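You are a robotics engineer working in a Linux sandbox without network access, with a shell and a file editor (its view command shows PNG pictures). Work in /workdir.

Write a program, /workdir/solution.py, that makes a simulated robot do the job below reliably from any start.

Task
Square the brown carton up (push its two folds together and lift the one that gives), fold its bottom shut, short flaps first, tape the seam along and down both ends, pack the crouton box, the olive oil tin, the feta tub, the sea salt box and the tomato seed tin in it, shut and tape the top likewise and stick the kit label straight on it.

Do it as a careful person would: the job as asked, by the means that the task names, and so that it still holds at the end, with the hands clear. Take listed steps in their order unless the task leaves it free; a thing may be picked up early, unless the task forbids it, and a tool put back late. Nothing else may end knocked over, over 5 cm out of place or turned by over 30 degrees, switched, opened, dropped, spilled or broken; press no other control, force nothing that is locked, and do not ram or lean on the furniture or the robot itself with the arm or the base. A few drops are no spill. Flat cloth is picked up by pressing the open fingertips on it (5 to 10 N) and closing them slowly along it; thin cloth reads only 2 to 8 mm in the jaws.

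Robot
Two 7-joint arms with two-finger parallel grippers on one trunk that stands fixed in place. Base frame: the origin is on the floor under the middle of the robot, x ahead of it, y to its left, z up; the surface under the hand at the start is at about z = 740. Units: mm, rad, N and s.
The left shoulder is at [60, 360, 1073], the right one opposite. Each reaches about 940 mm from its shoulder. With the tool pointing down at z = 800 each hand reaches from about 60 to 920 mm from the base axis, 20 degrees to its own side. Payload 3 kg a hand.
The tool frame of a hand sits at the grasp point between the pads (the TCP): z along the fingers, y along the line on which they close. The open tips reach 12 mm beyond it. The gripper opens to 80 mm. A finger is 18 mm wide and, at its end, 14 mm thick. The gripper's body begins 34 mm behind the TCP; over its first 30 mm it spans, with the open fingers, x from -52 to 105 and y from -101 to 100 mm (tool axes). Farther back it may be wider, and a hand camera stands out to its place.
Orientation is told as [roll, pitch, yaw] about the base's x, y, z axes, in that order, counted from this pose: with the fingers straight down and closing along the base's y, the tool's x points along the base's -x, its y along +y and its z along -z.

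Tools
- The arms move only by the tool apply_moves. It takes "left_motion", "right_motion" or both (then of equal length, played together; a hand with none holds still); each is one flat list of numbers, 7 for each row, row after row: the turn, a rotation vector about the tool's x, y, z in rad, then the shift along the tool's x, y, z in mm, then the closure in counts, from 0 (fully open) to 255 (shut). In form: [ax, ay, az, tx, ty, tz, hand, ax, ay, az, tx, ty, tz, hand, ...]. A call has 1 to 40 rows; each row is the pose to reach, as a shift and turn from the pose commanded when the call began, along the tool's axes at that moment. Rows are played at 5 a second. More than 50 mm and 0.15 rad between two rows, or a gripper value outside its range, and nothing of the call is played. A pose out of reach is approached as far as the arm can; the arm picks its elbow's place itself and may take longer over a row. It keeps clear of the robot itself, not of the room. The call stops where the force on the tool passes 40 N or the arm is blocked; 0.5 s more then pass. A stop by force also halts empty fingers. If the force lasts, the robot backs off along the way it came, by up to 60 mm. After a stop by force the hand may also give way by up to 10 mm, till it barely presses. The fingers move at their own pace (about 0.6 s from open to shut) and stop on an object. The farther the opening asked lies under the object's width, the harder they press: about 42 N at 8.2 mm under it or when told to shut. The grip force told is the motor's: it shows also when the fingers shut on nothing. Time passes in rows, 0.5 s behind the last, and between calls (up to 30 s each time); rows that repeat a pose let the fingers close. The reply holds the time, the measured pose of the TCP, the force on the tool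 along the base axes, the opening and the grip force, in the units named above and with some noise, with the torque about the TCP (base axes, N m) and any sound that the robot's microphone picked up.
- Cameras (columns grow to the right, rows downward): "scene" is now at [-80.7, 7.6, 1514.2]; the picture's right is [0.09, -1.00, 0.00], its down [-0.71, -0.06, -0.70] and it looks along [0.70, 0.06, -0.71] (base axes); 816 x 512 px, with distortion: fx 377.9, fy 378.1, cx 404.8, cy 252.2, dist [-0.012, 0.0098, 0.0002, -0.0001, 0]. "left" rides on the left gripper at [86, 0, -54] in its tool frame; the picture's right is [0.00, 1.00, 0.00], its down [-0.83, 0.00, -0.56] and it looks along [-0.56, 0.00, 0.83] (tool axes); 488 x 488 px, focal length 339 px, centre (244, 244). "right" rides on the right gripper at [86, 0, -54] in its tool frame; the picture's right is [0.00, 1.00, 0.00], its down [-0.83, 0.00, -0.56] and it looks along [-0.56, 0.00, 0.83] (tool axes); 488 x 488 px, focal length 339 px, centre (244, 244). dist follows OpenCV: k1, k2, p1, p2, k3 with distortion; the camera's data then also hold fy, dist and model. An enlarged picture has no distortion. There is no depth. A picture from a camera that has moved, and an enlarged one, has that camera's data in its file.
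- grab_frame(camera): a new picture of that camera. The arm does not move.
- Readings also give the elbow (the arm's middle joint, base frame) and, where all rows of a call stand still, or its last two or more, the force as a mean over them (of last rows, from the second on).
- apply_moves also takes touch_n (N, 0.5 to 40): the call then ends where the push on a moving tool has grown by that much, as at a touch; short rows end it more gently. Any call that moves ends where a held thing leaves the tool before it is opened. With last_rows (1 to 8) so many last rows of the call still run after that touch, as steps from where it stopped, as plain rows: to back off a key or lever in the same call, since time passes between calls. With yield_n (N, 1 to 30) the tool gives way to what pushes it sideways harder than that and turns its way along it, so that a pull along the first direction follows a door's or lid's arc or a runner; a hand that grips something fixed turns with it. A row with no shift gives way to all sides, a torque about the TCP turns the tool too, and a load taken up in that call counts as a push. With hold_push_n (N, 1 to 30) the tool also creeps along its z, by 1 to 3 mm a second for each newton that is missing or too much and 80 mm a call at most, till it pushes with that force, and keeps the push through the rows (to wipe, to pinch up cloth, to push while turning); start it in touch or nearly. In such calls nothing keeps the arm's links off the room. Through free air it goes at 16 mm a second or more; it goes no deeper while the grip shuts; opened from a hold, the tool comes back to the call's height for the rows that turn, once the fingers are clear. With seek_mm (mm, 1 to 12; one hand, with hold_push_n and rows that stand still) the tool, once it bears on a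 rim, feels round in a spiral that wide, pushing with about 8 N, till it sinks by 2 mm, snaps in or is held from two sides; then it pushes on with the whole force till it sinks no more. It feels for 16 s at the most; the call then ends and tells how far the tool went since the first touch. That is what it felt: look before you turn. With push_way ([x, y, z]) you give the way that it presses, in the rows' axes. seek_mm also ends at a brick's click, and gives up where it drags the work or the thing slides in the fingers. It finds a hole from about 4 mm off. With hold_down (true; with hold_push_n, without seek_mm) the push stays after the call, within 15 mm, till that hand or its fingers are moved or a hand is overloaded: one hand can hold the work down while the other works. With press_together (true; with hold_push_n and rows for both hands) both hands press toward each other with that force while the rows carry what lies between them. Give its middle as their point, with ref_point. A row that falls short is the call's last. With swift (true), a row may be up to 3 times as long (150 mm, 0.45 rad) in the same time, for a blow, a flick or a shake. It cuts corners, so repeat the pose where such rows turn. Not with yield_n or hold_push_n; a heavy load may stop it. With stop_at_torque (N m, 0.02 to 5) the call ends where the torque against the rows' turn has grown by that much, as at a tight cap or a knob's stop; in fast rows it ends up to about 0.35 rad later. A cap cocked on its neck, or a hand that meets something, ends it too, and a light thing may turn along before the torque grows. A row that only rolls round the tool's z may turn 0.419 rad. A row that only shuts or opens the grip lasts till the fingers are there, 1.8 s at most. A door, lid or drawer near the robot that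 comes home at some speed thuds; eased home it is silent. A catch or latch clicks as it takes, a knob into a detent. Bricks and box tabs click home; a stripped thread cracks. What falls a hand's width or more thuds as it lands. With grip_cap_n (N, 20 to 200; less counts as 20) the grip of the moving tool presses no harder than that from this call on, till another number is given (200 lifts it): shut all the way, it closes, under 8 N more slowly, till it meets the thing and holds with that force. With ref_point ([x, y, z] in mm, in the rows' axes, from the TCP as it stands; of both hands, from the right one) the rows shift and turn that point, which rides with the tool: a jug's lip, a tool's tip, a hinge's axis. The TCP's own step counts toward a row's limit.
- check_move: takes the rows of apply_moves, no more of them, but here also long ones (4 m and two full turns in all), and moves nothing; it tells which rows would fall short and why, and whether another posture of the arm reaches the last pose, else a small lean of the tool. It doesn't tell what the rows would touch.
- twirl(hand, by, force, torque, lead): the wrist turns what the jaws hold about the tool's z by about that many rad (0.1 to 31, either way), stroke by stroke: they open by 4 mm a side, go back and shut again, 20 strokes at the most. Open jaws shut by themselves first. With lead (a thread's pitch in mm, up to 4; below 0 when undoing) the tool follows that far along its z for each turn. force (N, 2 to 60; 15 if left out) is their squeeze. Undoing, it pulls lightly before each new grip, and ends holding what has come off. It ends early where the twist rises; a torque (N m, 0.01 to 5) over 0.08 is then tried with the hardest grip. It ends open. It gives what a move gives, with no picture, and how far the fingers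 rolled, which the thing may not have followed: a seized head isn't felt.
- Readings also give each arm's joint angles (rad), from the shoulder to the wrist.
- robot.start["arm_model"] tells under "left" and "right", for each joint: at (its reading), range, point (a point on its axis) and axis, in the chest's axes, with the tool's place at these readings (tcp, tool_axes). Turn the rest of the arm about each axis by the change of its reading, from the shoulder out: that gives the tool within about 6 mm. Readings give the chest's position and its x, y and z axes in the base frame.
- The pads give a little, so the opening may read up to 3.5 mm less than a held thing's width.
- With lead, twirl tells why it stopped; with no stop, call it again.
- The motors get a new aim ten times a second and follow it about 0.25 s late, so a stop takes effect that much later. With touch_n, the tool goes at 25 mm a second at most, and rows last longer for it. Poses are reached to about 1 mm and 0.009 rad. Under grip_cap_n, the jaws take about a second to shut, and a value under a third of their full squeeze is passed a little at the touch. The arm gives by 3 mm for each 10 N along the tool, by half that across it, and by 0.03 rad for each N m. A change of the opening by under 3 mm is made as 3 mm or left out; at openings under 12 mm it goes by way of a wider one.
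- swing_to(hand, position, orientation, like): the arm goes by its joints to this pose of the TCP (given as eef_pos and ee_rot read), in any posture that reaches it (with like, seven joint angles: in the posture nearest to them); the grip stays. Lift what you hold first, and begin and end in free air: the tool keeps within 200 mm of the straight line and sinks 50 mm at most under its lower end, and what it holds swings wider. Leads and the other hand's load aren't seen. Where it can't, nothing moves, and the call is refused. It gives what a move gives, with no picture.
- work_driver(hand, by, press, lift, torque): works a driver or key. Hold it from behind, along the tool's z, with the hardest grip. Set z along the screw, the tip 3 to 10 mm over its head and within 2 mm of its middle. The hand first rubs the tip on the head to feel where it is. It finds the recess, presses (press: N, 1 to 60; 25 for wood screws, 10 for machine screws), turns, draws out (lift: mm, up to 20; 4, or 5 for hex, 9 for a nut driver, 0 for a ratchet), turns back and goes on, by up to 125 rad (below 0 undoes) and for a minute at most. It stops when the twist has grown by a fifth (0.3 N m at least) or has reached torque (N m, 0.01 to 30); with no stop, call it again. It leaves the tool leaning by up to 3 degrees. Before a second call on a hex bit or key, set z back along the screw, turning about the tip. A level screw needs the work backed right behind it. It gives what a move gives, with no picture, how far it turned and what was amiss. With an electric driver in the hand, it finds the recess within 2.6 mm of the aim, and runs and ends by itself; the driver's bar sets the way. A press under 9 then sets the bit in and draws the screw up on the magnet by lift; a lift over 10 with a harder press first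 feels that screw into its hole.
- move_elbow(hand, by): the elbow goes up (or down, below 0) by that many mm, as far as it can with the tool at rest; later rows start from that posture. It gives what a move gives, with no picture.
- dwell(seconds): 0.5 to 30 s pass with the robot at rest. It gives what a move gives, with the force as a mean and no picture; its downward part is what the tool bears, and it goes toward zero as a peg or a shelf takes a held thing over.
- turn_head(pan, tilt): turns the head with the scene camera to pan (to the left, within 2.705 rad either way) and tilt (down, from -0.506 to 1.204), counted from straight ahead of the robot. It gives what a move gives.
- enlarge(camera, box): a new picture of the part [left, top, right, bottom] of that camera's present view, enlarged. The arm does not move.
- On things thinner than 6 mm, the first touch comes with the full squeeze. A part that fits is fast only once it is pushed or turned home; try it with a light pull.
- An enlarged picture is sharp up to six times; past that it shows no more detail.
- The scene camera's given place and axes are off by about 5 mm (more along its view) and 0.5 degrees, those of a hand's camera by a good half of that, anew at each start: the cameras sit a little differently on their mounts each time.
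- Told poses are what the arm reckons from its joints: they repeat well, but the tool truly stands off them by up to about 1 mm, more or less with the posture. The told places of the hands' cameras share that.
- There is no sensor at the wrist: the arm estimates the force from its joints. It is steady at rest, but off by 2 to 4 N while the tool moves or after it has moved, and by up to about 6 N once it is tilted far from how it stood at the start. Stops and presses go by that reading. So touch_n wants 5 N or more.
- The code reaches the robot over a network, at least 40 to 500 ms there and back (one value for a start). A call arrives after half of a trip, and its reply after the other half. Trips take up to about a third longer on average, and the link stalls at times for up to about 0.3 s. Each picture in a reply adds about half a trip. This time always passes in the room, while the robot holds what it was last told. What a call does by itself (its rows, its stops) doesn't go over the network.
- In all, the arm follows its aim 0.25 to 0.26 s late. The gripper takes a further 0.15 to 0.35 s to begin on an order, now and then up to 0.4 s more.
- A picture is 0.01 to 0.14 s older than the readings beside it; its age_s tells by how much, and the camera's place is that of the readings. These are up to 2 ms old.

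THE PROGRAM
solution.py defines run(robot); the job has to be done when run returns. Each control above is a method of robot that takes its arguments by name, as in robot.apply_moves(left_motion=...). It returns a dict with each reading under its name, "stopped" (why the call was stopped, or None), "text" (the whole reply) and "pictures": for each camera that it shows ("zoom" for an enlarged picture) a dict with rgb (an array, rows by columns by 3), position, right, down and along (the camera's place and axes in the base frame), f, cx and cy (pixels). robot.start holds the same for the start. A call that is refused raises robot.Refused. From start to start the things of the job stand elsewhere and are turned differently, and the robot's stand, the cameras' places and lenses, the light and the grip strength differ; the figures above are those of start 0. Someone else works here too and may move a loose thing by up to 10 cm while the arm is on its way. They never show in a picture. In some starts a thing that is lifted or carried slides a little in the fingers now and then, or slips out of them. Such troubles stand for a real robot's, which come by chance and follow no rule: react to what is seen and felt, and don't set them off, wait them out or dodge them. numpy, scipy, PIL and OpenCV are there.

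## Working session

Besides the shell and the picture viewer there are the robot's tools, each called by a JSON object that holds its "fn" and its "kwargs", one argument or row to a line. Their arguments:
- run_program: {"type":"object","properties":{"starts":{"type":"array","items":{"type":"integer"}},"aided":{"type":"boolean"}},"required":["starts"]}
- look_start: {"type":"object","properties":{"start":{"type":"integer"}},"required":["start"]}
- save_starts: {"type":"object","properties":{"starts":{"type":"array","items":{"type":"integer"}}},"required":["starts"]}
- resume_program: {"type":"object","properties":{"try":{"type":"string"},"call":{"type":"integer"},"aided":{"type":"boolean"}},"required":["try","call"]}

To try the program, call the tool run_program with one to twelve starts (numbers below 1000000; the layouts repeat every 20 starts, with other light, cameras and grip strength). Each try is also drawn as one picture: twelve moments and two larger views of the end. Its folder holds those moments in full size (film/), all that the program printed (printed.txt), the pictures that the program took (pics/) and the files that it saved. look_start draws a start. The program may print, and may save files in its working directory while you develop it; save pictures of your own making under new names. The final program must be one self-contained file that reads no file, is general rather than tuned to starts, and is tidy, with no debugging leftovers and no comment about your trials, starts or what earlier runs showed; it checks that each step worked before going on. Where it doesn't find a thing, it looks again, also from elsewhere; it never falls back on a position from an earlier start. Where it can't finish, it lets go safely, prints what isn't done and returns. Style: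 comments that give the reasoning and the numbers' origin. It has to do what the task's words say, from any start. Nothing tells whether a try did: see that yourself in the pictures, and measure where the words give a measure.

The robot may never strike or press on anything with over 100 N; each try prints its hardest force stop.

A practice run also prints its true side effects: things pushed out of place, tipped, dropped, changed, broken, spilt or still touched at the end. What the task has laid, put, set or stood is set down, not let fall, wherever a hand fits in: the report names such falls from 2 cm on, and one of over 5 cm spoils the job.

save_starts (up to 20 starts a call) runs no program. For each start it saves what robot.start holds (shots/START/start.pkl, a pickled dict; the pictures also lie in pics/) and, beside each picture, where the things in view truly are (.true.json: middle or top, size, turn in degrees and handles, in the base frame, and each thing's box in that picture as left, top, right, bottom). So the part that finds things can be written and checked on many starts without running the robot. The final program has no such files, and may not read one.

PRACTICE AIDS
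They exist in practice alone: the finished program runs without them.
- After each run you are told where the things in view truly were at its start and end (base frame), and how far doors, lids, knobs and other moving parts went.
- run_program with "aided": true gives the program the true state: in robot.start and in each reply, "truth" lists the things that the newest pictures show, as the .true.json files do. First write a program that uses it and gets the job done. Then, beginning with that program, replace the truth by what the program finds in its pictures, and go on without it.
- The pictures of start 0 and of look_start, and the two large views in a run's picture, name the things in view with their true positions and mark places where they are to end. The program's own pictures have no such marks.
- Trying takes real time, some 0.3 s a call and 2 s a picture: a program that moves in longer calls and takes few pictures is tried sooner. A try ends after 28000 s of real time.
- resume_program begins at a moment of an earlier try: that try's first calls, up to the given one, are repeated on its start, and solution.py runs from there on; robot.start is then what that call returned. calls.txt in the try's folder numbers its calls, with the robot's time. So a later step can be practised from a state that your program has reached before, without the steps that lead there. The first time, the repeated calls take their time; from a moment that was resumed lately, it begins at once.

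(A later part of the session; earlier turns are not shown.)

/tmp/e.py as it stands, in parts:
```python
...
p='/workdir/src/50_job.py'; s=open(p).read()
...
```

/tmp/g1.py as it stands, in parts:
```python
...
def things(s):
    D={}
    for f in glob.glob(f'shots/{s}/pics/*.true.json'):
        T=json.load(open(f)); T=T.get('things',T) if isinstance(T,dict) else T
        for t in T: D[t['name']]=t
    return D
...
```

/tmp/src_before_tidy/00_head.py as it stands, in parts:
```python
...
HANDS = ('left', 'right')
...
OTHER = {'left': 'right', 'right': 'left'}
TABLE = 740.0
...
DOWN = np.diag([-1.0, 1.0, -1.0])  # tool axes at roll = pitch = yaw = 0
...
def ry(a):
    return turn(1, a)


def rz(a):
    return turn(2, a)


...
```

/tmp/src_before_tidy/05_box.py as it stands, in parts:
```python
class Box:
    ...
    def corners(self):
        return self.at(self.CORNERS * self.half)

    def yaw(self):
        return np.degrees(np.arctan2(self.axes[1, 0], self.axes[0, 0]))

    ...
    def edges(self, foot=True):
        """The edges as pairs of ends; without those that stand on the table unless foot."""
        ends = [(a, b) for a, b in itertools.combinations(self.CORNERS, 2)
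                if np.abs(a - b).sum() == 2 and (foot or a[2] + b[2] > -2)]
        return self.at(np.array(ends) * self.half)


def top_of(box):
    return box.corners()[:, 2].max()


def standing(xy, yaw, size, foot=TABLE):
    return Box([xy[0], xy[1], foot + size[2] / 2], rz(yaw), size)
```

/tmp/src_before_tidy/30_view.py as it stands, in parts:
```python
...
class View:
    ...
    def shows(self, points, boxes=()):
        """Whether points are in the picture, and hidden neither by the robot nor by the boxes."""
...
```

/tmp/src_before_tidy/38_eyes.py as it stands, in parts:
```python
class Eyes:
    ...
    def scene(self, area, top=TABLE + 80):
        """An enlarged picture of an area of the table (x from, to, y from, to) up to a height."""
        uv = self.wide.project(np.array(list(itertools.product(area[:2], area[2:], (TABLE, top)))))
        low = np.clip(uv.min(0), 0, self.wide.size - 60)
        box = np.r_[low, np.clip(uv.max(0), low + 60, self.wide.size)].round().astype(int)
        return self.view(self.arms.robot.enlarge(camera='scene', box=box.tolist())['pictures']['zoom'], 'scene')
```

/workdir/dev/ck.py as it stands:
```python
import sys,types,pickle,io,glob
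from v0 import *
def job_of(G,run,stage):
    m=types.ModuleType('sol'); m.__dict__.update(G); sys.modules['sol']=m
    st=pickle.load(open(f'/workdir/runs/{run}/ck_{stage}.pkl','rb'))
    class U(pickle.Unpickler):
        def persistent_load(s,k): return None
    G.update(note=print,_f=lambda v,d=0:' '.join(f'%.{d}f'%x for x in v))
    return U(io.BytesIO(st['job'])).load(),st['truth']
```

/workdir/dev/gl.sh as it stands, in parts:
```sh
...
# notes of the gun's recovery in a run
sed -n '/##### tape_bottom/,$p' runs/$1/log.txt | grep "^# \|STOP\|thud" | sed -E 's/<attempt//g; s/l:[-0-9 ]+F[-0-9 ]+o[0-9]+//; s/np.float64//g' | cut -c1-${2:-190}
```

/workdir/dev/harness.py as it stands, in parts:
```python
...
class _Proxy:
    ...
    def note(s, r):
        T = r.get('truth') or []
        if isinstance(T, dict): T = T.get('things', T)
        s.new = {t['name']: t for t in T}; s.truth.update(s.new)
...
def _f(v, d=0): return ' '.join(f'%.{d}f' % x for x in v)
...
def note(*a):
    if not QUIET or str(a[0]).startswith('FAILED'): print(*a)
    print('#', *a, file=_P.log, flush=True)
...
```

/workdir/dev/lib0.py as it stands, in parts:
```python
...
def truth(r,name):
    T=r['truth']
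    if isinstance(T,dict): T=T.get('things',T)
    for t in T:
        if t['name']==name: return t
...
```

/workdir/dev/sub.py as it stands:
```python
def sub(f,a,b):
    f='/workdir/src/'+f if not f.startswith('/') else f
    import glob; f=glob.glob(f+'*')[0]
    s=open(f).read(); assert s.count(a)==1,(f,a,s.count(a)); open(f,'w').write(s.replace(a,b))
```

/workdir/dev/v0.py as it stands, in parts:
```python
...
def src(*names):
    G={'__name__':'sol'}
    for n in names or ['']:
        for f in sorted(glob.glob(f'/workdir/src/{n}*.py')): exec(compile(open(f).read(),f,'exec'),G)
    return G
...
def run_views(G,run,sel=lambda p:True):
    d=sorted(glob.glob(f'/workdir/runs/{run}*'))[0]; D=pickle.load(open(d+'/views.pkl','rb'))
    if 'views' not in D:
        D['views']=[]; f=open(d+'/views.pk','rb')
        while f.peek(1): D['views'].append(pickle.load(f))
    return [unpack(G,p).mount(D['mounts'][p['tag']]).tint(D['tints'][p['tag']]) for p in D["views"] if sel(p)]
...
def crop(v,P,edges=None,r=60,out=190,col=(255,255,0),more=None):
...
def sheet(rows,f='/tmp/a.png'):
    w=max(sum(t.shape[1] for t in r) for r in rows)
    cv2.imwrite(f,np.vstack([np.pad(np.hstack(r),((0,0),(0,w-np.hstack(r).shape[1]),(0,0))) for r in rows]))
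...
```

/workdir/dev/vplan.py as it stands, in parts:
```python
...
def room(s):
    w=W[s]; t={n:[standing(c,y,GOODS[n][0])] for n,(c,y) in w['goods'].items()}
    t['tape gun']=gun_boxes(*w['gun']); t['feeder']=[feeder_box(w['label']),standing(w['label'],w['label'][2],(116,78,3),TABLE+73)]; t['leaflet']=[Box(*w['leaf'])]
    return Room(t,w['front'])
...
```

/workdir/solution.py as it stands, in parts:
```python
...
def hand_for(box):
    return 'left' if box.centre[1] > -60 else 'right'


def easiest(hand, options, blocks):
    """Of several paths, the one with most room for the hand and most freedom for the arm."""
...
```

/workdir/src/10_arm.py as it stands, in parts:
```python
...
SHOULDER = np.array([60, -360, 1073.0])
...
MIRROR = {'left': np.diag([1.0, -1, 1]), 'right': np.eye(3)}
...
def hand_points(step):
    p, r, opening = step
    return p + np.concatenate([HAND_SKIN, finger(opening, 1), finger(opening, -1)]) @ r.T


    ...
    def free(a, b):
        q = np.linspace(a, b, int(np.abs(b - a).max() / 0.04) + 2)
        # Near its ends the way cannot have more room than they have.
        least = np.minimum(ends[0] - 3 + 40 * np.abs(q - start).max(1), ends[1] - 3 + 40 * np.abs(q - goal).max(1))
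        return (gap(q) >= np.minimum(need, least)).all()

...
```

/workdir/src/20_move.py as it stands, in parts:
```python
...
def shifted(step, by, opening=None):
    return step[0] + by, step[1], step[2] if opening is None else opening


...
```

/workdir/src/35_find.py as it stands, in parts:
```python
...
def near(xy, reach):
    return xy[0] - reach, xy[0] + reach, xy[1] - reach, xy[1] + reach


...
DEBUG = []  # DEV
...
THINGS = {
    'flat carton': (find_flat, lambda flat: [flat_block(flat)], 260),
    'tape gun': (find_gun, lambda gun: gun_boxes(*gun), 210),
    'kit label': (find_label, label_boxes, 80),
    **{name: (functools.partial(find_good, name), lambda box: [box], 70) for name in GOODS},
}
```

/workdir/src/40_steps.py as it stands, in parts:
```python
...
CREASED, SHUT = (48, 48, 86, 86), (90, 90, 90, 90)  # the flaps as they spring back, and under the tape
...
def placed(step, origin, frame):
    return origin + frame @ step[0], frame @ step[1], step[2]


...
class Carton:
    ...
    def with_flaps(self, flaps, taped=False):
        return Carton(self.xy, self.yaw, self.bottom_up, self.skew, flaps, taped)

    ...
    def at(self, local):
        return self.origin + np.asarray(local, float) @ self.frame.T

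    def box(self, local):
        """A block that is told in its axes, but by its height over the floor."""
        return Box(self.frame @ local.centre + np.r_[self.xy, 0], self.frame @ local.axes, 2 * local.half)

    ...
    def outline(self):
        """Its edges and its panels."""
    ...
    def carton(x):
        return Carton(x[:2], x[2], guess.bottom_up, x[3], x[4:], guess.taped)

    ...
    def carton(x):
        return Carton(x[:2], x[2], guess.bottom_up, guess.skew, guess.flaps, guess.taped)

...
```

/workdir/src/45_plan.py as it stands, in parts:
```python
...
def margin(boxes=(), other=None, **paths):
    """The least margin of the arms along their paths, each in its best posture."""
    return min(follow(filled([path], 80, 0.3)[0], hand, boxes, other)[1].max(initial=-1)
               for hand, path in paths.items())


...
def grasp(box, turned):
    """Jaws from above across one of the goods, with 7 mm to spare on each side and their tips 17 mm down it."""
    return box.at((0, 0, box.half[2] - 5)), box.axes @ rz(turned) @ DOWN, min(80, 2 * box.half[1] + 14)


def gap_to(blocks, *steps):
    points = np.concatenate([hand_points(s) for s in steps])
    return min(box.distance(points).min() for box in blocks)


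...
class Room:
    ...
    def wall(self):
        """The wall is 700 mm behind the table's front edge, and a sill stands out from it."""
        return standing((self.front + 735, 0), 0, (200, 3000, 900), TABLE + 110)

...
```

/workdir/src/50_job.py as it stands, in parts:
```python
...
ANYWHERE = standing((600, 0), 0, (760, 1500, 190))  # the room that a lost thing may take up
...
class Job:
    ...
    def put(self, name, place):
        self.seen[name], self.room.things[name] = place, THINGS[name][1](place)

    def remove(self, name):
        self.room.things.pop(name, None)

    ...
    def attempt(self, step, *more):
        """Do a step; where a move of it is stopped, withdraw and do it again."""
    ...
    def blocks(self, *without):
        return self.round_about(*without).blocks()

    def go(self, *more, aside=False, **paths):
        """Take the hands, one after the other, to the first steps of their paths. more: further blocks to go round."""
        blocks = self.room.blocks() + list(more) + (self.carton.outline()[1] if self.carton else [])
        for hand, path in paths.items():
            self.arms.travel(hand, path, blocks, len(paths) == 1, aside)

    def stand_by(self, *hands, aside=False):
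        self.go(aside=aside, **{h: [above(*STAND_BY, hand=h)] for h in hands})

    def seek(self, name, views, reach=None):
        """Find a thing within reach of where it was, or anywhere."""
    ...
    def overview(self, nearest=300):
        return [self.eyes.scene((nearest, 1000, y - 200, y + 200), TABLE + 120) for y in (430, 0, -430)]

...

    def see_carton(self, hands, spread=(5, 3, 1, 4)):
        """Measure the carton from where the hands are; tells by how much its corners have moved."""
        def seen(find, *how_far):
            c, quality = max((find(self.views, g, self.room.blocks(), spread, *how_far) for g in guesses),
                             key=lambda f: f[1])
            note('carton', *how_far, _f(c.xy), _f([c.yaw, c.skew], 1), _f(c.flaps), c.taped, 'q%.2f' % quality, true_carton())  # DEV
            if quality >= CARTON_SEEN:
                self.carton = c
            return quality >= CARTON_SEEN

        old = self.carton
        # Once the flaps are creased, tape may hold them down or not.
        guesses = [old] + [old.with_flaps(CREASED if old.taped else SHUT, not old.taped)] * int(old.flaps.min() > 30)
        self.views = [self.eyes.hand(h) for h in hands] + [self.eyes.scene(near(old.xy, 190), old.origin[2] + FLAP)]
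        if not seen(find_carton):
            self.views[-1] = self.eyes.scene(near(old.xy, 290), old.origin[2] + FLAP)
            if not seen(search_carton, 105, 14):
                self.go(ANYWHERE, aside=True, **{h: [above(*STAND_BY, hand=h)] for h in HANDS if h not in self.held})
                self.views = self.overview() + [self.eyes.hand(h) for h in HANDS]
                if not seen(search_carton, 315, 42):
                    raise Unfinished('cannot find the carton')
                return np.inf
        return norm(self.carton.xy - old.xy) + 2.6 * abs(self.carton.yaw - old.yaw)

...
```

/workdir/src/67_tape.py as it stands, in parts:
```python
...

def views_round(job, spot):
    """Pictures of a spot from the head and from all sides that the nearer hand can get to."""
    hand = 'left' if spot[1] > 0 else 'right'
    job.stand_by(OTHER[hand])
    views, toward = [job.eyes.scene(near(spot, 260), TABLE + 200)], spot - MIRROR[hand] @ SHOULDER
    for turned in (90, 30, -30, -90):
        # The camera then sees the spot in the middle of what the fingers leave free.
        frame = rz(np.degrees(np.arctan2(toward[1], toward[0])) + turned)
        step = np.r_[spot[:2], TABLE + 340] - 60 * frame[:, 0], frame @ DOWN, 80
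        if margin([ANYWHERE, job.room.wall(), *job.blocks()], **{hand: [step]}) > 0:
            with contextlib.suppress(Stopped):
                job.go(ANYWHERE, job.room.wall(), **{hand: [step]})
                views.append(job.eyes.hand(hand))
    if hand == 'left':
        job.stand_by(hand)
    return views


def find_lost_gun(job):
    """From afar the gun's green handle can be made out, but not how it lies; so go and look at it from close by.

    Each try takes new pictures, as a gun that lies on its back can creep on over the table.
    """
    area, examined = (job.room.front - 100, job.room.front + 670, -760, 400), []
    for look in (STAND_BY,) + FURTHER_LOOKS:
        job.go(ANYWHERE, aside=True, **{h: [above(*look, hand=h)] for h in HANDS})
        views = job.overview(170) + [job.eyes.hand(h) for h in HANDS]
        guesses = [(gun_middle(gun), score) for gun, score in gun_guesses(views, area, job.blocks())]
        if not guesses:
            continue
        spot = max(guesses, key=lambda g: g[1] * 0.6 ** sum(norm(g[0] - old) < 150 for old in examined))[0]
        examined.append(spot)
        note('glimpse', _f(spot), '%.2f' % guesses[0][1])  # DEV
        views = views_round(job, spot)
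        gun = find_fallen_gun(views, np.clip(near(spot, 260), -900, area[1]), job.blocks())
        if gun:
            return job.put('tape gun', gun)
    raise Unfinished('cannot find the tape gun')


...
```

```bash
cd /workdir && cat x/mid22.py; cat dev/build.py; sed -n 196,214p src/40_steps.py; grep -n "def with_flaps" -A4 src/40_steps.py; grep -n "^SHUT\|^CREASED" src/*.py
```

```text
MID = 519
def prepare(job):
    for n in GOODS: job.remove(n)
    for n, xy, foot in (('crouton box', (28, 89), 745), ('olive oil tin', (26, -91), 745), ('feta tub', (24, 4), 745), ('sea salt box', (28, 0), 781)):
        job.packed[n] = standing(xy, 0, GOODS[n][0], foot)
"""build.py [--final] [--from RUN_DIR STAGE] [--until STAGE] [--extra FILE] [--set PYTHON]"""
import sys,glob,base64,zlib,pickle
a=sys.argv[1:]; opt=lambda k,n=1:a[a.index(k)+1:a.index(k)+1+n] if k in a else None
s=''.join(open(f).read() for f in sorted(glob.glob('/workdir/src/*.py')))
if '--final' in a: s=''.join(l for l in s.splitlines(True) if not l.rstrip().endswith('# DEV'))
else:
    state=None
    if opt('--from',2):
        run,stage=opt('--from',2); d=glob.glob(f'/workdir/runs/{run}*')[0]; raw=open(f'{d}/ck_{stage}.pkl','rb').read()
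        state=base64.b64encode(zlib.compress(raw)).decode(); print('resume',d.split('/')[-1],'call',pickle.loads(raw)['calls'])
    s+=f'\nSTATE={state!r}\nUNTIL={(opt("--until") or [None])[0]!r}\n'+open('/workdir/dev/harness.py').read()
    if opt('--extra'): s+='\n'+open(opt('--extra')[0]).read()
    if opt('--set'): s+='\n'+opt('--set')[0]+'\n'
compile(s,'solution.py','exec'); open('/workdir/solution.py','w').write(s)
        """The gun's origin and axes with its roller across the seam; at angle 0 it points down."""
        ahead = np.array([0, sin(angle), -cos(angle)])
        return self.at((0, y, 7.5 + height)), self.frame @ axes(-X, ahead)

    def inside(self, y, z, opening, lean=0):
        """A hand in the open carton. It is 157 deep with its camera and fits only at x = 26."""
        return self.at((26, y, z - self.origin[2])), self.frame @ rx(lean) @ DOWN, opening

    def reaching_in(self, level, end):
        """The way of a hand into the carton, with the leans that it needs there for a thing that goes to an end."""
        return ([self.inside(0, CARRY_LEVEL, 0), self.inside(0, level, 0)]
                + [self.inside(end * 20, level, 0, end * 9), self.inside(-end * 26, LOWEST, 0, -end * 10)] * abs(end))

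    def label(self, laid, up=0, opening=0, away=0):
        """The left hand as it rolls the label out over the near flap and half of the tape."""
        r = axes((0, -cos(62), -sin(62)), X)
        return self.step((np.array([-42, laid - 57, 7.5 + up]) - r[:, 2] * (109.5 - laid + away), r, opening))


106:    def with_flaps(self, flaps, taped=False):
107-        return Carton(self.xy, self.yaw, self.bottom_up, self.skew, flaps, taped)
108-
109-    def step(self, step):
110-        return placed(step, self.origin, self.frame)
src/40_steps.py:14:CREASED, SHUT = (48, 48, 86, 86), (90, 90, 90, 90)  # the flaps as they spring back, and under the tape
```

```bash
cd /workdir && cat > x/mid128.py <<'E'
MID = 250
def prepare(job):
    job.carton = job.carton.with_flaps(SHUT, True); job.gun_taken = True; job.remove('tape gun')
def tape(job):
    job.attempt(put_gun_back); job.stand_by('right'); job.eyes.scene(near(job.gun_home[0], 250)); t = _P.truth['green tape gun']; o, F = job.gun_home
    note('#### home', _f(np.array(t['centre']) - o - F @ (-141.5, 49.5, 0)), t['yaw'], t['tilt'])
E
./py dev/build.py --from 115_start128 tape_bottom --until turn_upright --extra x/mid128.py
```

```text
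resume 115_start128 call 153
```

{"fn": "resume_program", "kwargs": {
  "try": "113_start128",
  "call": 245,
  "aided": true
}}

```text
start 128: the program ran to its end; ended at 648 s after 146 calls; force stops 0; side effects: none; picture: runs/116_start128/film.png
truly, at the start (base frame, mm): brown carton middle [529.0, 24.0, 742.0], turned -89.0 degrees; crouton box middle [461.0, 245.0, 760.0], turned 66.0 degrees; brown carton inside top [485.0, 23.0, 828.0], turned -89.0 degrees; olive oil tin middle [567.0, 353.0, 756.0], turned -102.0 degrees; feta tub middle [562.0, 242.0, 758.0], turned 115.0 degrees; sea salt box middle [752.0, 124.0, 756.0], turned -23.0 degrees; tomato seed tin middle [453.0, -524.0, 751.0], turned 164.0 degrees; kit label middle [698.0, 310.0, 815.0], turned -94.0 degrees; brown carton back top flap middle [627.0, -144.0, 752.0], turned to 0.0 degrees (shut 90.0, open 0.0); brown carton back wall middle [533.0, -146.0, 752.0], turned to 178.0 degrees (shut 90.0, open 0.0); brown carton back bottom flap middle [439.0, -148.0, 752.0], turned to 0.0 degrees (shut 90.0, open 0.0); green tape gun middle [592.0, -391.0, 769.0], turned -7.0 degrees; brown carton front top flap middle [623.0, 26.0, 742.0], turned to 0.0 degrees (shut 90.0, open 0.0); label feeder middle [724.0, 308.0, 777.0], turned -94.0 degrees; brown carton left top flap middle [619.0, 61.0, 749.0], turned to 0.0 degrees (shut 90.0, open 0.0); brown carton left wall middle [529.0, 59.0, 749.0], turned to 2.0 degrees (shut 90.0, open 0.0)
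truly, at the end (base frame, mm): brown carton middle [476.0, -106.0, 876.0], turned -57.0 degrees; crouton box middle [461.0, 245.0, 760.0], turned 66.0 degrees; brown carton inside top [549.0, -59.0, 921.0], turned -57.0 degrees; olive oil tin middle [567.0, 353.0, 756.0], turned -102.0 degrees; feta tub middle [562.0, 242.0, 758.0], turned 115.0 degrees; sea salt box middle [752.0, 124.0, 756.0], turned -23.0 degrees; tomato seed tin middle [453.0, -524.0, 751.0], turned 164.0 degrees; kit label middle [698.0, 310.0, 815.0], turned -94.0 degrees; folded green t-shirt middle [566.0, 635.0, 771.0], turned -89.0 degrees; planter pot middle [569.0, -645.0, 769.0], turned -90.0 degrees; folded green t-shirt middle [569.0, 640.0, 750.0], turned -91.0 degrees; planter pot middle [569.0, -731.0, 769.0], turned -90.0 degrees; green tape gun middle [592.0, -391.0, 769.0], turned -7.0 degrees
truly, parts that move: brown carton back top flap turns from 90 (shut) to 0 (open) degrees: 0 at the start, 0 to 3.1 on the way, 0.9 at the end; brown carton back wall turns from 90 (shut) to 0 (open) degrees: 178 at the start, 45 to 178 on the way, 90.1 at the end; brown carton back bottom flap turns from 90 (shut) to 0 (open) degrees: 0 at the start, -0.3 to 90.3 on the way, 90.3 at the end; brown carton front top flap turns from 90 (shut) to 0 (open) degrees: 0 at the start, -1.7 to 0.9 on the way, 0.1 at the end; brown carton left top flap turns from 90 (shut) to 0 (open) degrees: 0 at the start, 0 to 0 on the way, 0 at the end; brown carton left wall turns from 90 (shut) to 0 (open) degrees: 2 at the start, 2 to 135 on the way, 89.9 at the end; brown carton left bottom flap turns from 90 (shut) to 0 (open) degrees: 0 at the start, 0 to 102.5 on the way, 90 at the end; brown carton front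 bottom flap turns from 90 (shut) to 0 (open) degrees: 0 at the start, 0 to 90.3 on the way, 90.2 at the end
calls 396 refused 0 t 647.9 wall 215
```

```bash
cd /workdir && grep "^# \|STOP\|drag<\|\[tape" runs/116_start128/log.txt | sed -E 's/<attempt//g; s/l:[-0-9 ]+F[-0-9 ]+o[0-9]+//; s/np.float64//g; s/<take_gun<put_gun_back<tape//' | cut -c1-170
```

```text
# glimpse 838 -291 791 0.57
268 swing<travel<go<views_round<find_lost_gun<find_again t436.2  r:789 -325 1079 F 1 0 -1 o79 [tape at 827 -267 769 y134 t0]
# gun 828 -267 769 -1 -1 134 true [827.0, -267.0, 769.0] 134.0 0
# carry gun right 0 []
# drag gun 795 -248 811 -78 -78 0
278 move<drag<drag_gun t455.8  r:795 -248 824 F -1 -0 0 o12
279 move<drag<drag_gun t457.4  r:795 -248 814 F -1 -1 1 o12
280 move<press<drag<drag_gun t458.4  r:795 -248 813 F -1 -1 4 o12
281 move<press<drag<drag_gun t459.4  r:795 -248 813 F -4 -1 8 o12
282 move<press<drag<drag_gun t460.5  r:795 -248 813 F -4 -1 10 o12
283 move<press<drag<drag_gun t461.5  r:795 -248 813 F -4 -1 11 o13
284 move<drag<drag_gun t464.7  r:720 -324 812 F 2 4 13 o12 [tape at 760 -333 772 y139 t9 d94]
285 move<nudge<drag<drag_gun t465.9  r:717 -326 818 F -0 -0 -0 o12 [tape at 764 -326 769 y138 t0 d9]
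286 move<nudge<drag<drag_gun t467.1  r:717 -326 908 F -1 -1 -1 o12
# glimpse 771 -332 790 0.59
# gun 765 -327 769 0 -0 138 true [764.0, -326.0, 769.0] 138.0 0
# carry gun right 0 [(0, '502 -398 -7', set()), (0, '502 -398 -7', set()), (0, '502 -398 -7', set()), (0, '502 -398 -7', set())]
330 move<nudge<grasp_gun<carry_gun t542.3  r:817 -349 802 F -0 0 -5 o22 [tape INr -54 17 3 39 -0 3 y138 t0]
339 move<jaws<let_go<carry_gun t558.0  r:539 -402 773 F -2 -0 0 o70 [tape at 594 -391 769 y-7 t0]
# glimpse 593 -400 772 0.50
# gun 595 -393 769 0 -1 -7 true [594.0, -391.0, 769.0] -7.0 0
383 move<nudge<grasp_gun t628.6  r:558 -404 804 F -2 -0 -5 o22 [tape INr 29 -17 19 -56 0 -21 y-7 t0]
390 move<jaws<let_go<put_gun_back<tape t638.9  r:557 -404 775 F -1 0 1 o42 [tape at 592 -391 769 y-7 t0]
# #### home -1 1 0 -7.0 0
```

```bash
cd /workdir && cat > x/p124.py <<'E'
from ck import *
G=src(); globals().update(G)
job,T=job_of(G,'115_start124','pack'); name='crouton box'; box=job.seen[name]; print(box.centre.round(),box.yaw(),2*box.half,job.room.front)
for n,b in job.room.things.items(): print(n,b[0].centre.round(),round(b[0].yaw()),(2*b[0].half).round())
for t in (0,180):
    s=grasp(box,t); p=[shifted(s,70*Z),s]; B=job.blocks(name); full=job.room.blocks()+job.carton.outline()[1]
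    print(t,'gap %.0f'%gap_to(B,s),'m free %.2f'%margin(left=p),'m blocks %.2f'%margin(B,left=p),'m go %.2f'%margin(full,left=p), 'right %.2f'%margin(B,right=p))
    for lean in (-25,-15,15,25):
        s2=(s[0],s[1]@ry(lean),s[2]); p=[shifted(s2,70*Z),s2]; print('   lean',lean,'gap %.0f'%gap_to(B,s2),'m %.2f'%margin(B,left=p),'low %.0f'%(hand_points(s2)[:,2].min()-TABLE))
E
./py x/p124.py
```

```text
[258. 197. 790.] 80.65813617314328 [ 40.  54. 100.] 235.3387392071206
kit label [554. 250. 778.] 0 [116.  78.  76.]
crouton box [258. 197. 790.] 81 [ 40.  54. 100.]
olive oil tin [323. 391. 756.] 53 [90. 50. 32.]
feta tub [450. 221. 758.] 23 [70. 52. 36.]
sea salt box [462. 336. 756.] 43 [70. 46. 32.]
tomato seed tin [ 303. -574.  751.] 177 [60. 42. 22.]
leaflet [ 818. -109.  847.] 0 [120. 420. 297.]
tape gun [ 483. -394.  769.] 2 [101.  42.  50.]
0 gap 108 m free 0.00 m blocks 0.00 m go 0.00 right 0.40
   lean -25 gap 116 m 0.18 low 80
   lean -15 gap 114 m 0.10 low 81
   lean 15 gap 99 m 0.09 low 81
   lean 25 gap 93 m 0.13 low 80
180 gap 108 m free 0.00 m blocks 0.00 m go 0.00 right 0.40
   lean -25 gap 72 m 0.06 low 80
   lean -15 gap 90 m 0.05 low 81
   lean 15 gap 114 m 0.10 low 81
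   lean 25 gap 116 m 0.18 low 80
```

```bash
cd /workdir && sed -n 1,130p src/35_find.py; sed -n 25,89p src/32_fit.py; cat > x/p124.py <<'E'
from ck import *
G=src(); globals().update(G)
for st in 'square_up stand_square shut_bottom tape_bottom turn_upright stand_again pack'.split():
    job,T=job_of(G,'115_start124',st); box=job.seen['crouton box']; print(st,box.centre.round(),round(box.yaw()),2*box.half)
E
./py x/p124.py
```

```text
# ---------------------------------------------------------------------------------------------
# The things of the job. Sizes were measured in pictures from several sides.

# Length, width and height; hue, its tolerance and the saturation that counts. Feta is white.
GOODS = {
    'crouton box': ((100, 54, 40), (39, 18, 0.42)),
    'olive oil tin': ((90, 50, 32), (95, 36, 0.2)),
    'feta tub': ((70, 52, 36), None),
    'sea salt box': ((70, 46, 32), (211, 30, 0.2)),
    'tomato seed tin': ((60, 42, 22), (3, 18, 0.13)),
}
WHOLE_TABLE = (220, 900, -760, 760)


def near(xy, reach):
    return xy[0] - reach, xy[0] + reach, xy[1] - reach, xy[1] + reach


def line(*points):
    p = np.array(points, float)
    return np.stack([p[:-1], p[1:]], 1)


def ring(centre, radius, count):
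    """A level circle as a polygon whose sides cut it evenly."""
    a = np.linspace(0, 360, count + 1)
    return line(*(np.array(centre) + radius / cos(180 / count) ** (2 / 3) * np.c_[cos(a), sin(a), 0 * a]))


def oblong(cells, middle, size):
    return (np.abs(cells - middle) - np.array(size) / 2).max(-1)


def match(layers, grid, reach, yaws, count=3):
    """The best places (x, y, yaw, score) for shapes that are filled and have a bare rim.

    layers: pairs of a map over the grid and a function that gives the distance from the shape.
    """
    step = grid[1, 0, 0] - grid[0, 0, 0]
    n = int((reach + 16) / step)
    cells = np.stack(np.meshgrid(*[np.arange(-n, n + 1) * step] * 2, indexing='ij'), -1)
    scores = np.zeros((len(yaws),) + grid.shape[:2], np.float32)
    for (i, yaw), (image, shape) in itertools.product(enumerate(yaws), layers):
        out = shape(cells @ rz(yaw)[:2, :2])
        fill, rim = out < 0, (out > 4) & (out < 16)
        kernel = (fill / fill.sum() - rim / rim.sum()).astype(np.float32)
        scores[i] += cv2.filter2D(image, -1, kernel, borderType=cv2.BORDER_CONSTANT) / len(layers)
    best, turned, found = scores.max(0), scores.argmax(0), []
    for _ in range(count):
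        i = np.unravel_index(best.argmax(), best.shape)
        found.append((*grid[i][:2], yaws[turned[i]], best[i]))
        best[norm(grid[..., :2] - grid[i][:2]) < 50] = -1
    return [f for f in found if f[3] > max(0.08, 0.25 * found[0][3])]


def best_fit(model, places, spread, views, others, least, turns=(0,), pitch=7.0):
    """The numbers (x, y, yaw) of the place where both colour and edges agree best, or None; and how well."""
    best, top = None, 0
    for place, extra in itertools.product(places, turns):
        x, quality = fit(model, np.add(place[:3], (0, 0, extra)), spread, views, others, pitch)
        filled = max(p[3] * (norm(x[:2] - p[:2]) < 40) for p in places)
        if DEBUG: DEBUG.append((quality, filled))  # DEV
        if quality > least and quality * min(filled / 0.2, 1) > top:
            best, top = x, quality * min(filled / 0.2, 1)
    return best, top


DEBUG = []  # DEV


def good_model(size, foot):
    def model(x):
        # Edges are rounded by about 1 mm, and a frame is printed 2.5 mm inside the top's outline.
        box = standing(x, x[2], np.subtract(size, (1.6, 1.6, 0.4)), foot)
        frame = np.array([(1, 1), (1, -1), (-1, -1), (-1, 1), (1, 1)]) * (np.array(size[:2]) / 2 - 2.5)
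        return np.concatenate([box.edges(), line(*box.at(np.c_[frame, [size[2] / 2] * 5]))]), [box]

    return model


def find_good(name, views, area, others=(), floor=TABLE):
    """The block of one of the goods, or None. It stands on whichever face, on the floor or on another of them.

    The block's second axis is the one to grasp it across. others: the blocks that can hide it. Those
    among them that are no bigger than the goods can bear it.
    """
    (length, width, height), hue = GOODS[name]
    bearers = [None]
    if floor > TABLE:
        bearers += [box for box in others if norm(box.half) < 62]
        if name == 'crouton box':
            hue = 29, 18, 0.65  # in the carton's brown light only its saturation tells it from the card
    best, top = None, 0
    on_side = (length, height, width) if length > 75 else (height, length, width)
    for size in ((length, width, height), on_side, (height, width, length)):
        for bearer in bearers:
            foot = top_of(bearer) if bearer else floor
            grid = plane_grid(*(near(bearer.centre, 90) if bearer else area), 4.0, foot + size[2])
            # Its sides have its colour too. They smear the top's outline one way and the foot's the other way.
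            image = sum(mean_of_views(views, grid - Z * down, (lambda v, p: colour(v, p, *hue)) if hue else whiteness,
                                      others) for down in (0, size[2] - 2)) / 2
            for box in others:
                image[box.distance(grid - Z * size[2] / 2) < -3] = 0
            places = match([(image, lambda c: oblong(c, 0, size[:2]))], grid, np.hypot(*size[:2]) / 2,
                           np.arange(0, 180, 10), 5)
            places = [p for p in places if floor == TABLE or p[3] > 0.2]  # the carton's shades pass for red
            # Glare on the top can shift the colour's middle, and a squat box can seem turned by a quarter.
            for spread in ((5, 5, 7), (10, 10, 9)):
                x, quality = best_fit(good_model(size, foot), places, spread, views, others, 0.48, (0, 90))
                quality += 0.05 * (size[2] == height)  # it seldom lies otherwise than flat
                if x is not None and quality > top and (not bearer or bearer.distance(np.r_[x[:2], foot - 5]) < 5):
                    best, top = standing(x, x[2], size, foot), quality
                if quality > 0.67:
                    break
        if top > 0.67:
            break
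    return best


# The flat carton in its own axes: the flaps for the bottom toward -x, the folds at y = +-206.5.
# Seen from above are a short wall (left of the slots at y = 35) and a long wall.
FLAT_EDGES = np.concatenate([
    line((-48, 206.5, 746), (48, 206.5, 746)), line((-48, -206.5, 752), (48, -206.5, 752)),
    *[line((55 * s, -202.6, 752.6), (137.3 * s, -202.6, 752.6), (137.3 * s, 33, 752.6), (55 * s, 33, 752.6))
      for s in (1, -1)],
    *[line((55 * s, 203, 747), (133.7 * s, 203, 747), (133.7 * s, 37, 752.6), (55 * s, 37, 752.6)) for s in (1, -1)]])


def fit(model, guess, spread, views, others=(), pitch=7.0, rounds=(1, 0.3, 0.1)):
    """Lay a model's edges on the edges in the pictures.

    model(numbers) gives edges (pairs of ends) and the blocks that can hide them. The numbers are
    sought within about twice the spread. Returns them and the share of the seen edges that lie on
    an edge of a picture.
    """
    x, spread = np.array(guess, float), np.array(spread, float)
    rng = np.random.default_rng(0)
    ends = model(x)[0]
    counts = np.maximum(1, norm(ends[:, 1] - ends[:, 0]) // pitch).astype(int)
    which = np.repeat(np.arange(len(ends)), counts)
    part = np.concatenate([(np.arange(n) + 0.5) / n for n in counts])[:, None]
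    half, quality = 40, 0.0  # a profile across an edge has 2 * half + 1 samples

    def points(numbers):
        e, blocks = model(numbers)
        return e[which, 0] * (1 - part) + e[which, 1] * part, unit(e[which, 1] - e[which, 0]), blocks

    for scale in rounds:
        p, along, blocks = points(x)
        moved = [points(x + 0.01 * d)[0] for d in np.diag(spread * scale)]
        slopes, peaks, steps = [], [], []
        for v in views:
            seen = v.shows(p, list(blocks) + list(others))
            uv = v.project(p[seen])
            tangent = v.project(p[seen] + along[seen]) - uv
            # An edge seen end on tells nothing.
            long = norm(tangent) > 0.3 * v.f / norm(p[seen] - v.eye)
            if long.sum() < 4:
                continue
            seen[seen], uv, tangent = long, uv[long], unit(tangent[long])
            across = tangent[:, ::-1] * [1, -1]
            slope = np.stack([((v.project(m[seen]) - uv) * across).sum(1) for m in moved], 1) / 0.01
            step = max(0.25, 2.5 * np.percentile(norm(slope), 90) / half)
            line = uv[:, None] + across[:, None] * (np.arange(-half, half + 1) * step)[:, None]
            shift = across[:, None] * max(0.8, step * 0.6)
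            jump = sum(v.light(line + shift + t * tangent[:, None]) - v.light(line - shift + t * tangent[:, None])
                       for t in (-2, 0, 2)) / 3
            strength = norm(jump)
            crest = strength >= ndimage.maximum_filter1d(strength, 3, axis=1)
            peaks.append(crest * strength ** 2 / (strength ** 2 + 0.12 ** 2))
            slopes.append(slope / step)
            steps.append(np.full(len(slope), step))
        if not slopes:
            return x, 0.0
        slopes, peaks, steps = np.concatenate(slopes), np.concatenate(peaks), np.concatenate(steps)
        rows, reach = np.arange(len(slopes)), np.arange(-12, 13)
        width = 4.0 if scale == rounds[-1] else 2.5
        pull = np.exp(ndimage.grey_dilation(np.log(peaks + 1e-4), structure=-0.5 * (reach[None] / width) ** 2))
        pull[:, [0, -1]] = pull.mean()

        def score(d):
            at = np.clip(d @ slopes.T + half, 0, 2 * half - 1e-6)
            i = at.astype(int)
            return (pull[rows, i] * (i + 1 - at) + pull[rows, i + 1] * (at - i)).mean(1)

        # Draw trials, then draw again round the best of them, ever closer.
        trials = np.r_[np.zeros((1, len(x))), rng.normal(0, 1, (500 if scale == 1 else 150, len(x)))]
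        for size in (0.4, 0.25, 0.15, 0.08, 0.04, 0.02):
            best = trials[np.argsort(-score(trials))[:6]]
            trials = np.r_[best, np.repeat(best, 20, 0) + rng.normal(0, size, (120, len(x)))]
        scores = score(trials)
        x, quality = x + trials[scores.argmax()] * spread * scale, scores.max()
    return x, quality
square_up [308. 208. 760.] 171 [100.  54.  40.]
stand_square [308. 208. 760.] 171 [100.  54.  40.]
shut_bottom [308. 208. 760.] 171 [100.  54.  40.]
tape_bottom [308. 208. 760.] 171 [100.  54.  40.]
turn_upright [308. 208. 760.] 171 [100.  54.  40.]
stand_again [258. 197. 790.] 81 [ 40.  54. 100.]
pack [258. 197. 790.] 81 [ 40.  54. 100.]
```

```bash
cd /workdir && grep -n "look_round" src/*.py; cat > x/p124.py <<'E'
from ck import *
G=src(); globals().update(G)
V=run_views(G,'115_start124',lambda p:p['stage']=='turn_upright')[:5]
job,T=job_of(G,'115_start124','turn_upright'); j2,_=job_of(G,'115_start124','pack'); b=job.seen['crouton box']
sheet([[crop(v,b.centre,b.edges(),r=130,out=250,more=j2.seen['crouton box'].edges()) for v in V]])
print([v.shows(b.corners(),[]).sum() for v in V])
DEBUG[:]=[0]; job.seek('crouton box',V,15); print(np.round(DEBUG[1:],2).tolist())
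for hand,ys in (('left',range(100,651,55)),('right',range(-650,-150,55))):
  print(hand,list(ys))
  for x in (250,280,310,350,400,750,800,850):
    out=''
    for y in ys:
        m=[max(margin(**{hand:[shifted(s,70*Z),s]}) for s in (grasp(standing((x,y),a,(100,54,40)),t) for t in (0,180))) for a in range(0,180,30)]
        out+=' %5.2f'%min(m)
    print(x,out,flush=True)
E
./py x/p124.py
```

```text
src/50_job.py:151:    def look_round(self):
src/70_pack.py:10:    job.look_round()
[np.int64(4), np.int64(4), np.int64(0), np.int64(0), np.int64(0)]
[[0.52, 0.58], [0.41, 0.58], [0.45, 0.16], [0.39, 0.16], [0.43, 0.58], [0.44, 0.58], [0.56, 0.16], [0.43, 0.16], [0.5, 0.47], [0.4, 0.47], [0.27, 0.22], [0.28, 0.22], [0.42, 0.47], [0.4, 0.47], [0.26, 0.22], [0.41, 0.47], [0.55, 0.38], [0.56, 0.38], [0.27, 0.33], [0.31, 0.33], [0.63, 0.2], [0.68, 0.2], [0.28, 0.14], [0.28, 0.14], [0.15, 0.1], [0.16, 0.1]]
left [100, 155, 210, 265, 320, 375, 430, 485, 540, 595, 650]
250   0.20  0.14  0.18  0.17 -0.06 -0.61  0.18  0.19  0.16  0.14  0.14
280   0.25  0.13  0.15  0.18  0.19  0.18  0.19  0.17  0.13  0.14  0.14
310   0.32  0.21  0.12  0.15  0.17  0.17  0.16  0.14  0.16  0.14  0.14
350   0.39  0.30  0.22  0.15  0.12  0.13  0.13  0.18  0.26  0.14  0.14
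400   0.40  0.39  0.35  0.30  0.26  0.26  0.28  0.33  0.39  0.14  0.14
750   0.40  0.40  0.40  0.40  0.40  0.40  0.40  0.40  0.40  0.14  0.14
800   0.39  0.39  0.40  0.40  0.40  0.40  0.40  0.40  0.39  0.14  0.14
850  -1.00 -1.00  0.22  0.38  0.38  0.39  0.38  0.36 -1.00 -1.00 -1.00
right [-650, -595, -540, -485, -430, -375, -320, -265, -210, -155]
250   0.14  0.14  0.16  0.19  0.18 -0.61 -0.06  0.17  0.18  0.14
280   0.14  0.14  0.13  0.17  0.19  0.18  0.19  0.18  0.15  0.13
310   0.14  0.14  0.16  0.14  0.16  0.17  0.17  0.15  0.12  0.21
350   0.14  0.14  0.26  0.18  0.13  0.13  0.12  0.15  0.22  0.30
400   0.14  0.14  0.39  0.33  0.28  0.26  0.26  0.30  0.35  0.39
750   0.14  0.14  0.40  0.40  0.40  0.40  0.40  0.40  0.40  0.40
800   0.14  0.14  0.39  0.40  0.40  0.40  0.40  0.40  0.40  0.39
850  -1.00 -1.00 -1.00  0.36  0.38  0.39  0.38  0.38  0.22 -1.00
```

View /tmp/a.png

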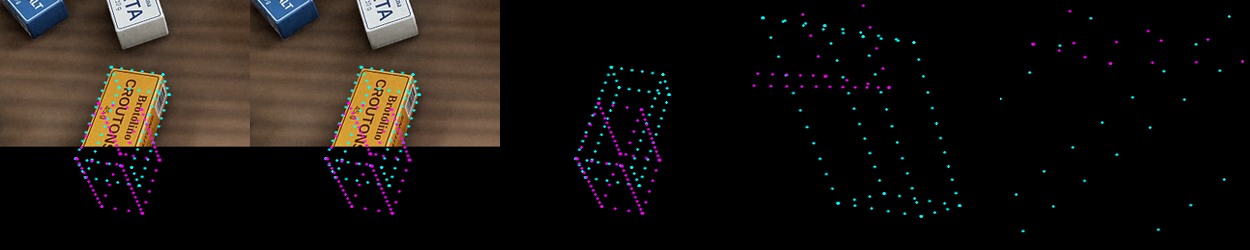

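```bash
cd /workdir && ./py - <<'E'
from sub import sub
s=open('src/67_tape.py').read(); a=s.index('def views_round'); b=s.index('def find_lost_gun'); s=s[:a]+s[b:]
s=s.replace('views = views_round(job, spot)','views = job.views_round(spot)'); open('src/67_tape.py','w').write(s)
s=open('src/50_job.py').read(); a=s.index('    def look_round'); b=s.index('    def see_carton')
s=s[:a]+'''    def views_round(self, spot):
        """Pictures of a spot from the head and from all sides that the nearer hand can get to."""
        hand, blocks = 'left' if spot[1] > 0 else 'right', [ANYWHERE, self.room.wall(), *self.blocks()]
        self.stand_by(OTHER[hand])
        views, toward = [self.eyes.scene(near(spot, 260), TABLE + 200)], spot - MIRROR[hand] @ SHOULDER
        outward = rz(np.degrees(np.arctan2(toward[1], toward[0])))
        for turned in (90, 30, -30, -90):
            # The camera then sees the spot in the middle of what the fingers leave free. Far out, the hand must lean.
            steps = [placed(((-60, 0, 340), DOWN, 80), np.r_[spot[:2], TABLE], outward @ ry(-lean) @ rz(turned))
                     for lean in (0, 15, 30)]
            for step in [s for s in steps if margin(blocks, **{hand: [s]}) > 0 and gap_to(blocks, s) > 20][:1]:
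                with contextlib.suppress(Stopped):
                    self.go(ANYWHERE, self.room.wall(), **{hand: [step]})
                    views.append(self.eyes.hand(hand))
        if hand == 'left':
            self.stand_by(hand)
        return views

    def look_round(self):
        """Someone may have moved something. What seems so from afar is looked at from close by."""
        self.stand_by(*HANDS, aside=True)
        views = self.overview(170) + [self.eyes.hand(h) for h in HANDS]
        for name in [name for name in THINGS if name in self.room.things]:
            place, old = self.seen[name], self.room.things[name][0]
            if self.seek(name, views, 15) or self.seek(name, views, 120):
                new = self.room.things[name][0]
                self.put(name, place)
                if cdist(old.corners(), new.corners()).min(1).max() > 9:
                    note('moved?', name, _f(old.centre), _f(new.centre))  # DEV
                    self.seek(name, self.views_round((old.centre + new.centre) / 2), 120)
                    note('now', _f(self.room.things[name][0].centre))  # DEV

'''+s[b:]; open('src/50_job.py','w').write(s)
E
sed -n 17,34p src/40_steps.py; cat > x/far.py <<'E'
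from ck import *
G=src(); globals().update(G)
job,T=job_of(G,'115_start128','tape_bottom'); hand='right'; blocks=[ANYWHERE,job.room.wall(),*job.blocks('tape gun')]
for y in (-100,-250,-400,-600):
  for x in (800,850,900,950,1000):
    spot=np.array([x,y,780.]); toward=spot-SHOULDER; outward=rz(np.degrees(np.arctan2(toward[1],toward[0]))); out=''
    for turned in (90,30,-30,-90):
        L=[l for l in (0,15,30,45) for s in [placed((np.array((-60,0,340)),DOWN,80),np.r_[spot[:2],TABLE],outward@ry(-l)@rz(turned))] if margin(blocks,right=[s])>0 and gap_to(blocks,s)>20]
        out+=' %s'%(L[:1] or '-')
    top=np.array([x,y,811.]); B=job.blocks('tape gun')+[job.room.wall()]; by=-110*outward[:,0]; out+='  press'
    for lean in (0,20,40,60):
        P=[[p,shifted(p,by)] for p in [(top,outward@ry(-lean)@DOWN@rz(t),12) for t in range(0,360,30)]]
        out+=' %.2f'%max([margin(B,right=[shifted(p[0],70*Z)]+p) for p in P if gap_to(B,*p)>7 and hand_points(p[0])[:,2].min()>790],default=-9)
    print(x,y,out,flush=True)
E
./py x/far.py
```

```text
def tip_on(point, normal, r, opening):
    """The step that puts the fingertips' rear edge at a point of a face with this outward normal.

    That edge is the one away from the camera. Where the front edge would cut into the face, the
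    tips rest on that one.
    """
    return np.array(point, float) - r @ (-9, 0, 12) + normal * max(0, -18 * (r[:, 0] @ normal)), r, opening


def placed(step, origin, frame):
    return origin + frame @ step[0], frame @ step[1], step[2]


def pair(steps):
    """Steps of (left, right) as the two paths of a move."""
    return dict(zip(HANDS, zip(*steps)))


800 -100  [15] [0] [0] [15]  press -9.00 -9.00 -9.00 -9.00
850 -100  [15] [15] [15] [15]  press -9.00 -9.00 -9.00 -9.00
900 -100  [15] [15] [15] [15]  press -9.00 -9.00 -9.00 -9.00
950 -100  [30] [15] [15] [30]  press -9.00 -9.00 -9.00 -9.00
1000 -100  [30] [15] [15] [30]  press -9.00 -9.00 -9.00 -9.00
800 -250  [0] [0] [0] [0]  press 0.26 0.34 0.40 -9.00
850 -250  [15] [0] [0] [15]  press -0.44 0.38 0.39 -9.00
900 -250  [15] [15] [15] [15]  press -9.00 -9.00 -9.00 -9.00
950 -250  [15] [15] [15] [15]  press -9.00 -9.00 -9.00 -9.00
1000 -250  [30] [15] [15] [30]  press -9.00 -9.00 -9.00 -9.00
800 -400  [0] [0] [0] [0]  press 0.39 0.40 0.40 -9.00
850 -400  [15] [0] [0] [15]  press 0.07 0.39 0.39 -9.00
900 -400  [15] [15] [15] [15]  press -1.00 0.29 0.35 -9.00
950 -400  [15] [15] [15] [15]  press -1.00 -1.00 -0.09 -9.00
1000 -400  [30] [15] [15] [30]  press -9.00 -9.00 -9.00 -9.00
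800 -600  [15] [0] [0] [15]  press 0.30 0.39 0.37 -9.00
850 -600  [15] [0] [0] [15]  press -1.00 0.36 0.29 -9.00
900 -600  [15] [15] [15] [15]  press -1.00 -1.00 0.31 -9.00
950 -600  [15] [15] [15] [15]  press -1.00 -1.00 -1.00 -9.00
1000 -600  [30] [15] [15] [30]  press -9.00 -9.00 -9.00 -9.00
```

```bash
cd /workdir && ./py - <<'E'
from sub import sub
sub('55_','''def draw_out(job, name):''','''def dragging(hand, top, by, blocks, leans):
    """The path of fingertips that draw a thing along by its top. They lie as flat on it as room and reach allow."""
    paths = []
    for lean in leans:
        frame = ry(-lean) @ DOWN @ rz(180 * (lean > 25))  # leaning further, the camera must be on the upper side
        presses = [(top + 12 * Z, rz(yaw) @ frame, 12) for yaw in range(-180, 180, 15)]
        path = easiest(hand, [[p, shifted(p, by)] for p in presses], blocks)
        if gap_to(blocks, *path) > 7 and margin(blocks, **{hand: [shifted(path[0], 70 * Z)] + path}) > 0.1:
            return path
        paths.append(path)
    return easiest(hand, paths, blocks)


def draw_out(job, name):''')
sub('55_','''    by, blocks = goal.centre - box.centre, job.blocks(name)
    for lean in (0, -12):  # the fingertips lie flat on it if there is room for that
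        presses = [(box.at((0, 0, box.half[2] + 12)), rz(yaw) @ ry(lean) @ DOWN, 12) for yaw in range(-180, 180, 15)]
        path = easiest(hand, [[p, shifted(p, by)] for p in presses], blocks)
        if gap_to(blocks, *path) > 7 and margin(blocks, **{hand: [shifted(path[0], 70 * Z)] + path}) > 0.1:
            break
''','''    by = goal.centre - box.centre
    path = dragging(hand, box.at((0, 0, box.half[2])), by, job.blocks(name), (0, 12))
''')
sub('67_','''    top = np.r_[middle[:2], max(top_of(box) for box in boxes[:5]) + 12]
    hand = hand_for(boxes[0])
''','''    top, hand = np.r_[middle[:2], max(top_of(box) for box in boxes[:5])], hand_for(boxes[0])
''')
sub('67_','''    presses = [(top, rz(yaw) @ ry(lean) @ DOWN, 12) for lean in (0, -20) for yaw in range(-180, 180, 15)]
    path = easiest(hand, [[p, shifted(p, by)] for p in presses], room.blocks() + [room.wall()])
    note('drag gun', _f(top), _f(by))  # DEV
''','''    path = dragging(hand, top, by, room.blocks() + [room.wall()], (0, 20, 40))
    note('drag gun', _f(top), _f(by), _f(path[0][1][:, 2], 1))  # DEV
''')
sub('50_','placed(((-60, 0, 340), DOWN, 80)','placed((340 * Z - 60 * X, DOWN, 80)')
E
cat > x/mid128.py <<'E'
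def prepare(job):
    if TAPED: job.carton = job.carton.with_flaps(SHUT, True)
    job.gun_taken = True; job.remove('tape gun')
def tape(job):
    job.attempt(put_gun_back); job.stand_by('right'); job.eyes.scene(near(job.gun_home[0], 250)); t = _P.truth['green tape gun']; o, F = job.gun_home
    note('#### home', _f(np.array(t['centre']) - o - F @ (-141.5, 49.5, 0)), t['yaw'], t['tilt'])
E
sed -n '/^166 /,/^181 /p' runs/115_start128/log.txt | cut -c1-90; ./py dev/build.py --from 115_start128 tape_bottom --until turn_upright --extra x/mid128.py --set "MID=170;TAPED=0"
```

```text
166 swing<travel<go<come_to_carton<lay_tape<attempt<tape<attempt t289.5 l:454 103 1088 F 0
# AGAIN lay_tape (right hand): the held thing left the tool ['lay_tape:2642', 'come_to_car
167 withdraw<attempt<tape<attempt t291.6 l:454 103 1088 F 0 -0 0 o80 r:684 -392 1029 F -2 
168 move<jaws<let_go<withdraw<attempt<tape<attempt t293.2 l:454 103 1088 F 0 -0 0 o80 r:68
169 move<ease<withdraw<attempt<tape<attempt t295.7 l:454 103 1088 F 0 1 1 o80 r:664 -389 1
170 move<ease<withdraw<attempt<tape<attempt t296.9 l:454 103 1088 F 1 -0 1 o80 r:663 -389 
171 swing<travel<go<find_again<take_gun<lay_tape<attempt<tape<attempt t298.7 l:379 540 110
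172 move<travel<go<find_again<take_gun<lay_tape<attempt<tape<attempt t299.8 l:381 540 1100
173 swing<travel<go<find_again<take_gun<lay_tape<attempt<tape<attempt t301.9 l:381 540 110
174 swing<travel<go<find_again<take_gun<lay_tape<attempt<tape<attempt t303.7 l:381 540 110
175 swing<travel<go<find_again<take_gun<lay_tape<attempt<tape<attempt t305.6 l:381 540 110
176 move<travel<go<find_again<take_gun<lay_tape<attempt<tape<attempt t307.1 l:381 540 1100
177 swing<travel<go<find_lost_gun<find_again<take_gun<lay_tape<attempt<tape<attempt t307.9
178 move<travel<go<find_lost_gun<find_again<take_gun<lay_tape<attempt<tape<attempt t308.9 
179 swing<travel<go<find_lost_gun<find_again<take_gun<lay_tape<attempt<tape<attempt t309.8
180 move<travel<go<find_lost_gun<find_again<take_gun<lay_tape<attempt<tape<attempt t310.8 
181 scene<overview<find_lost_gun<find_again<take_gun<lay_tape<attempt<tape<attempt 
resume 115_start128 call 153
```

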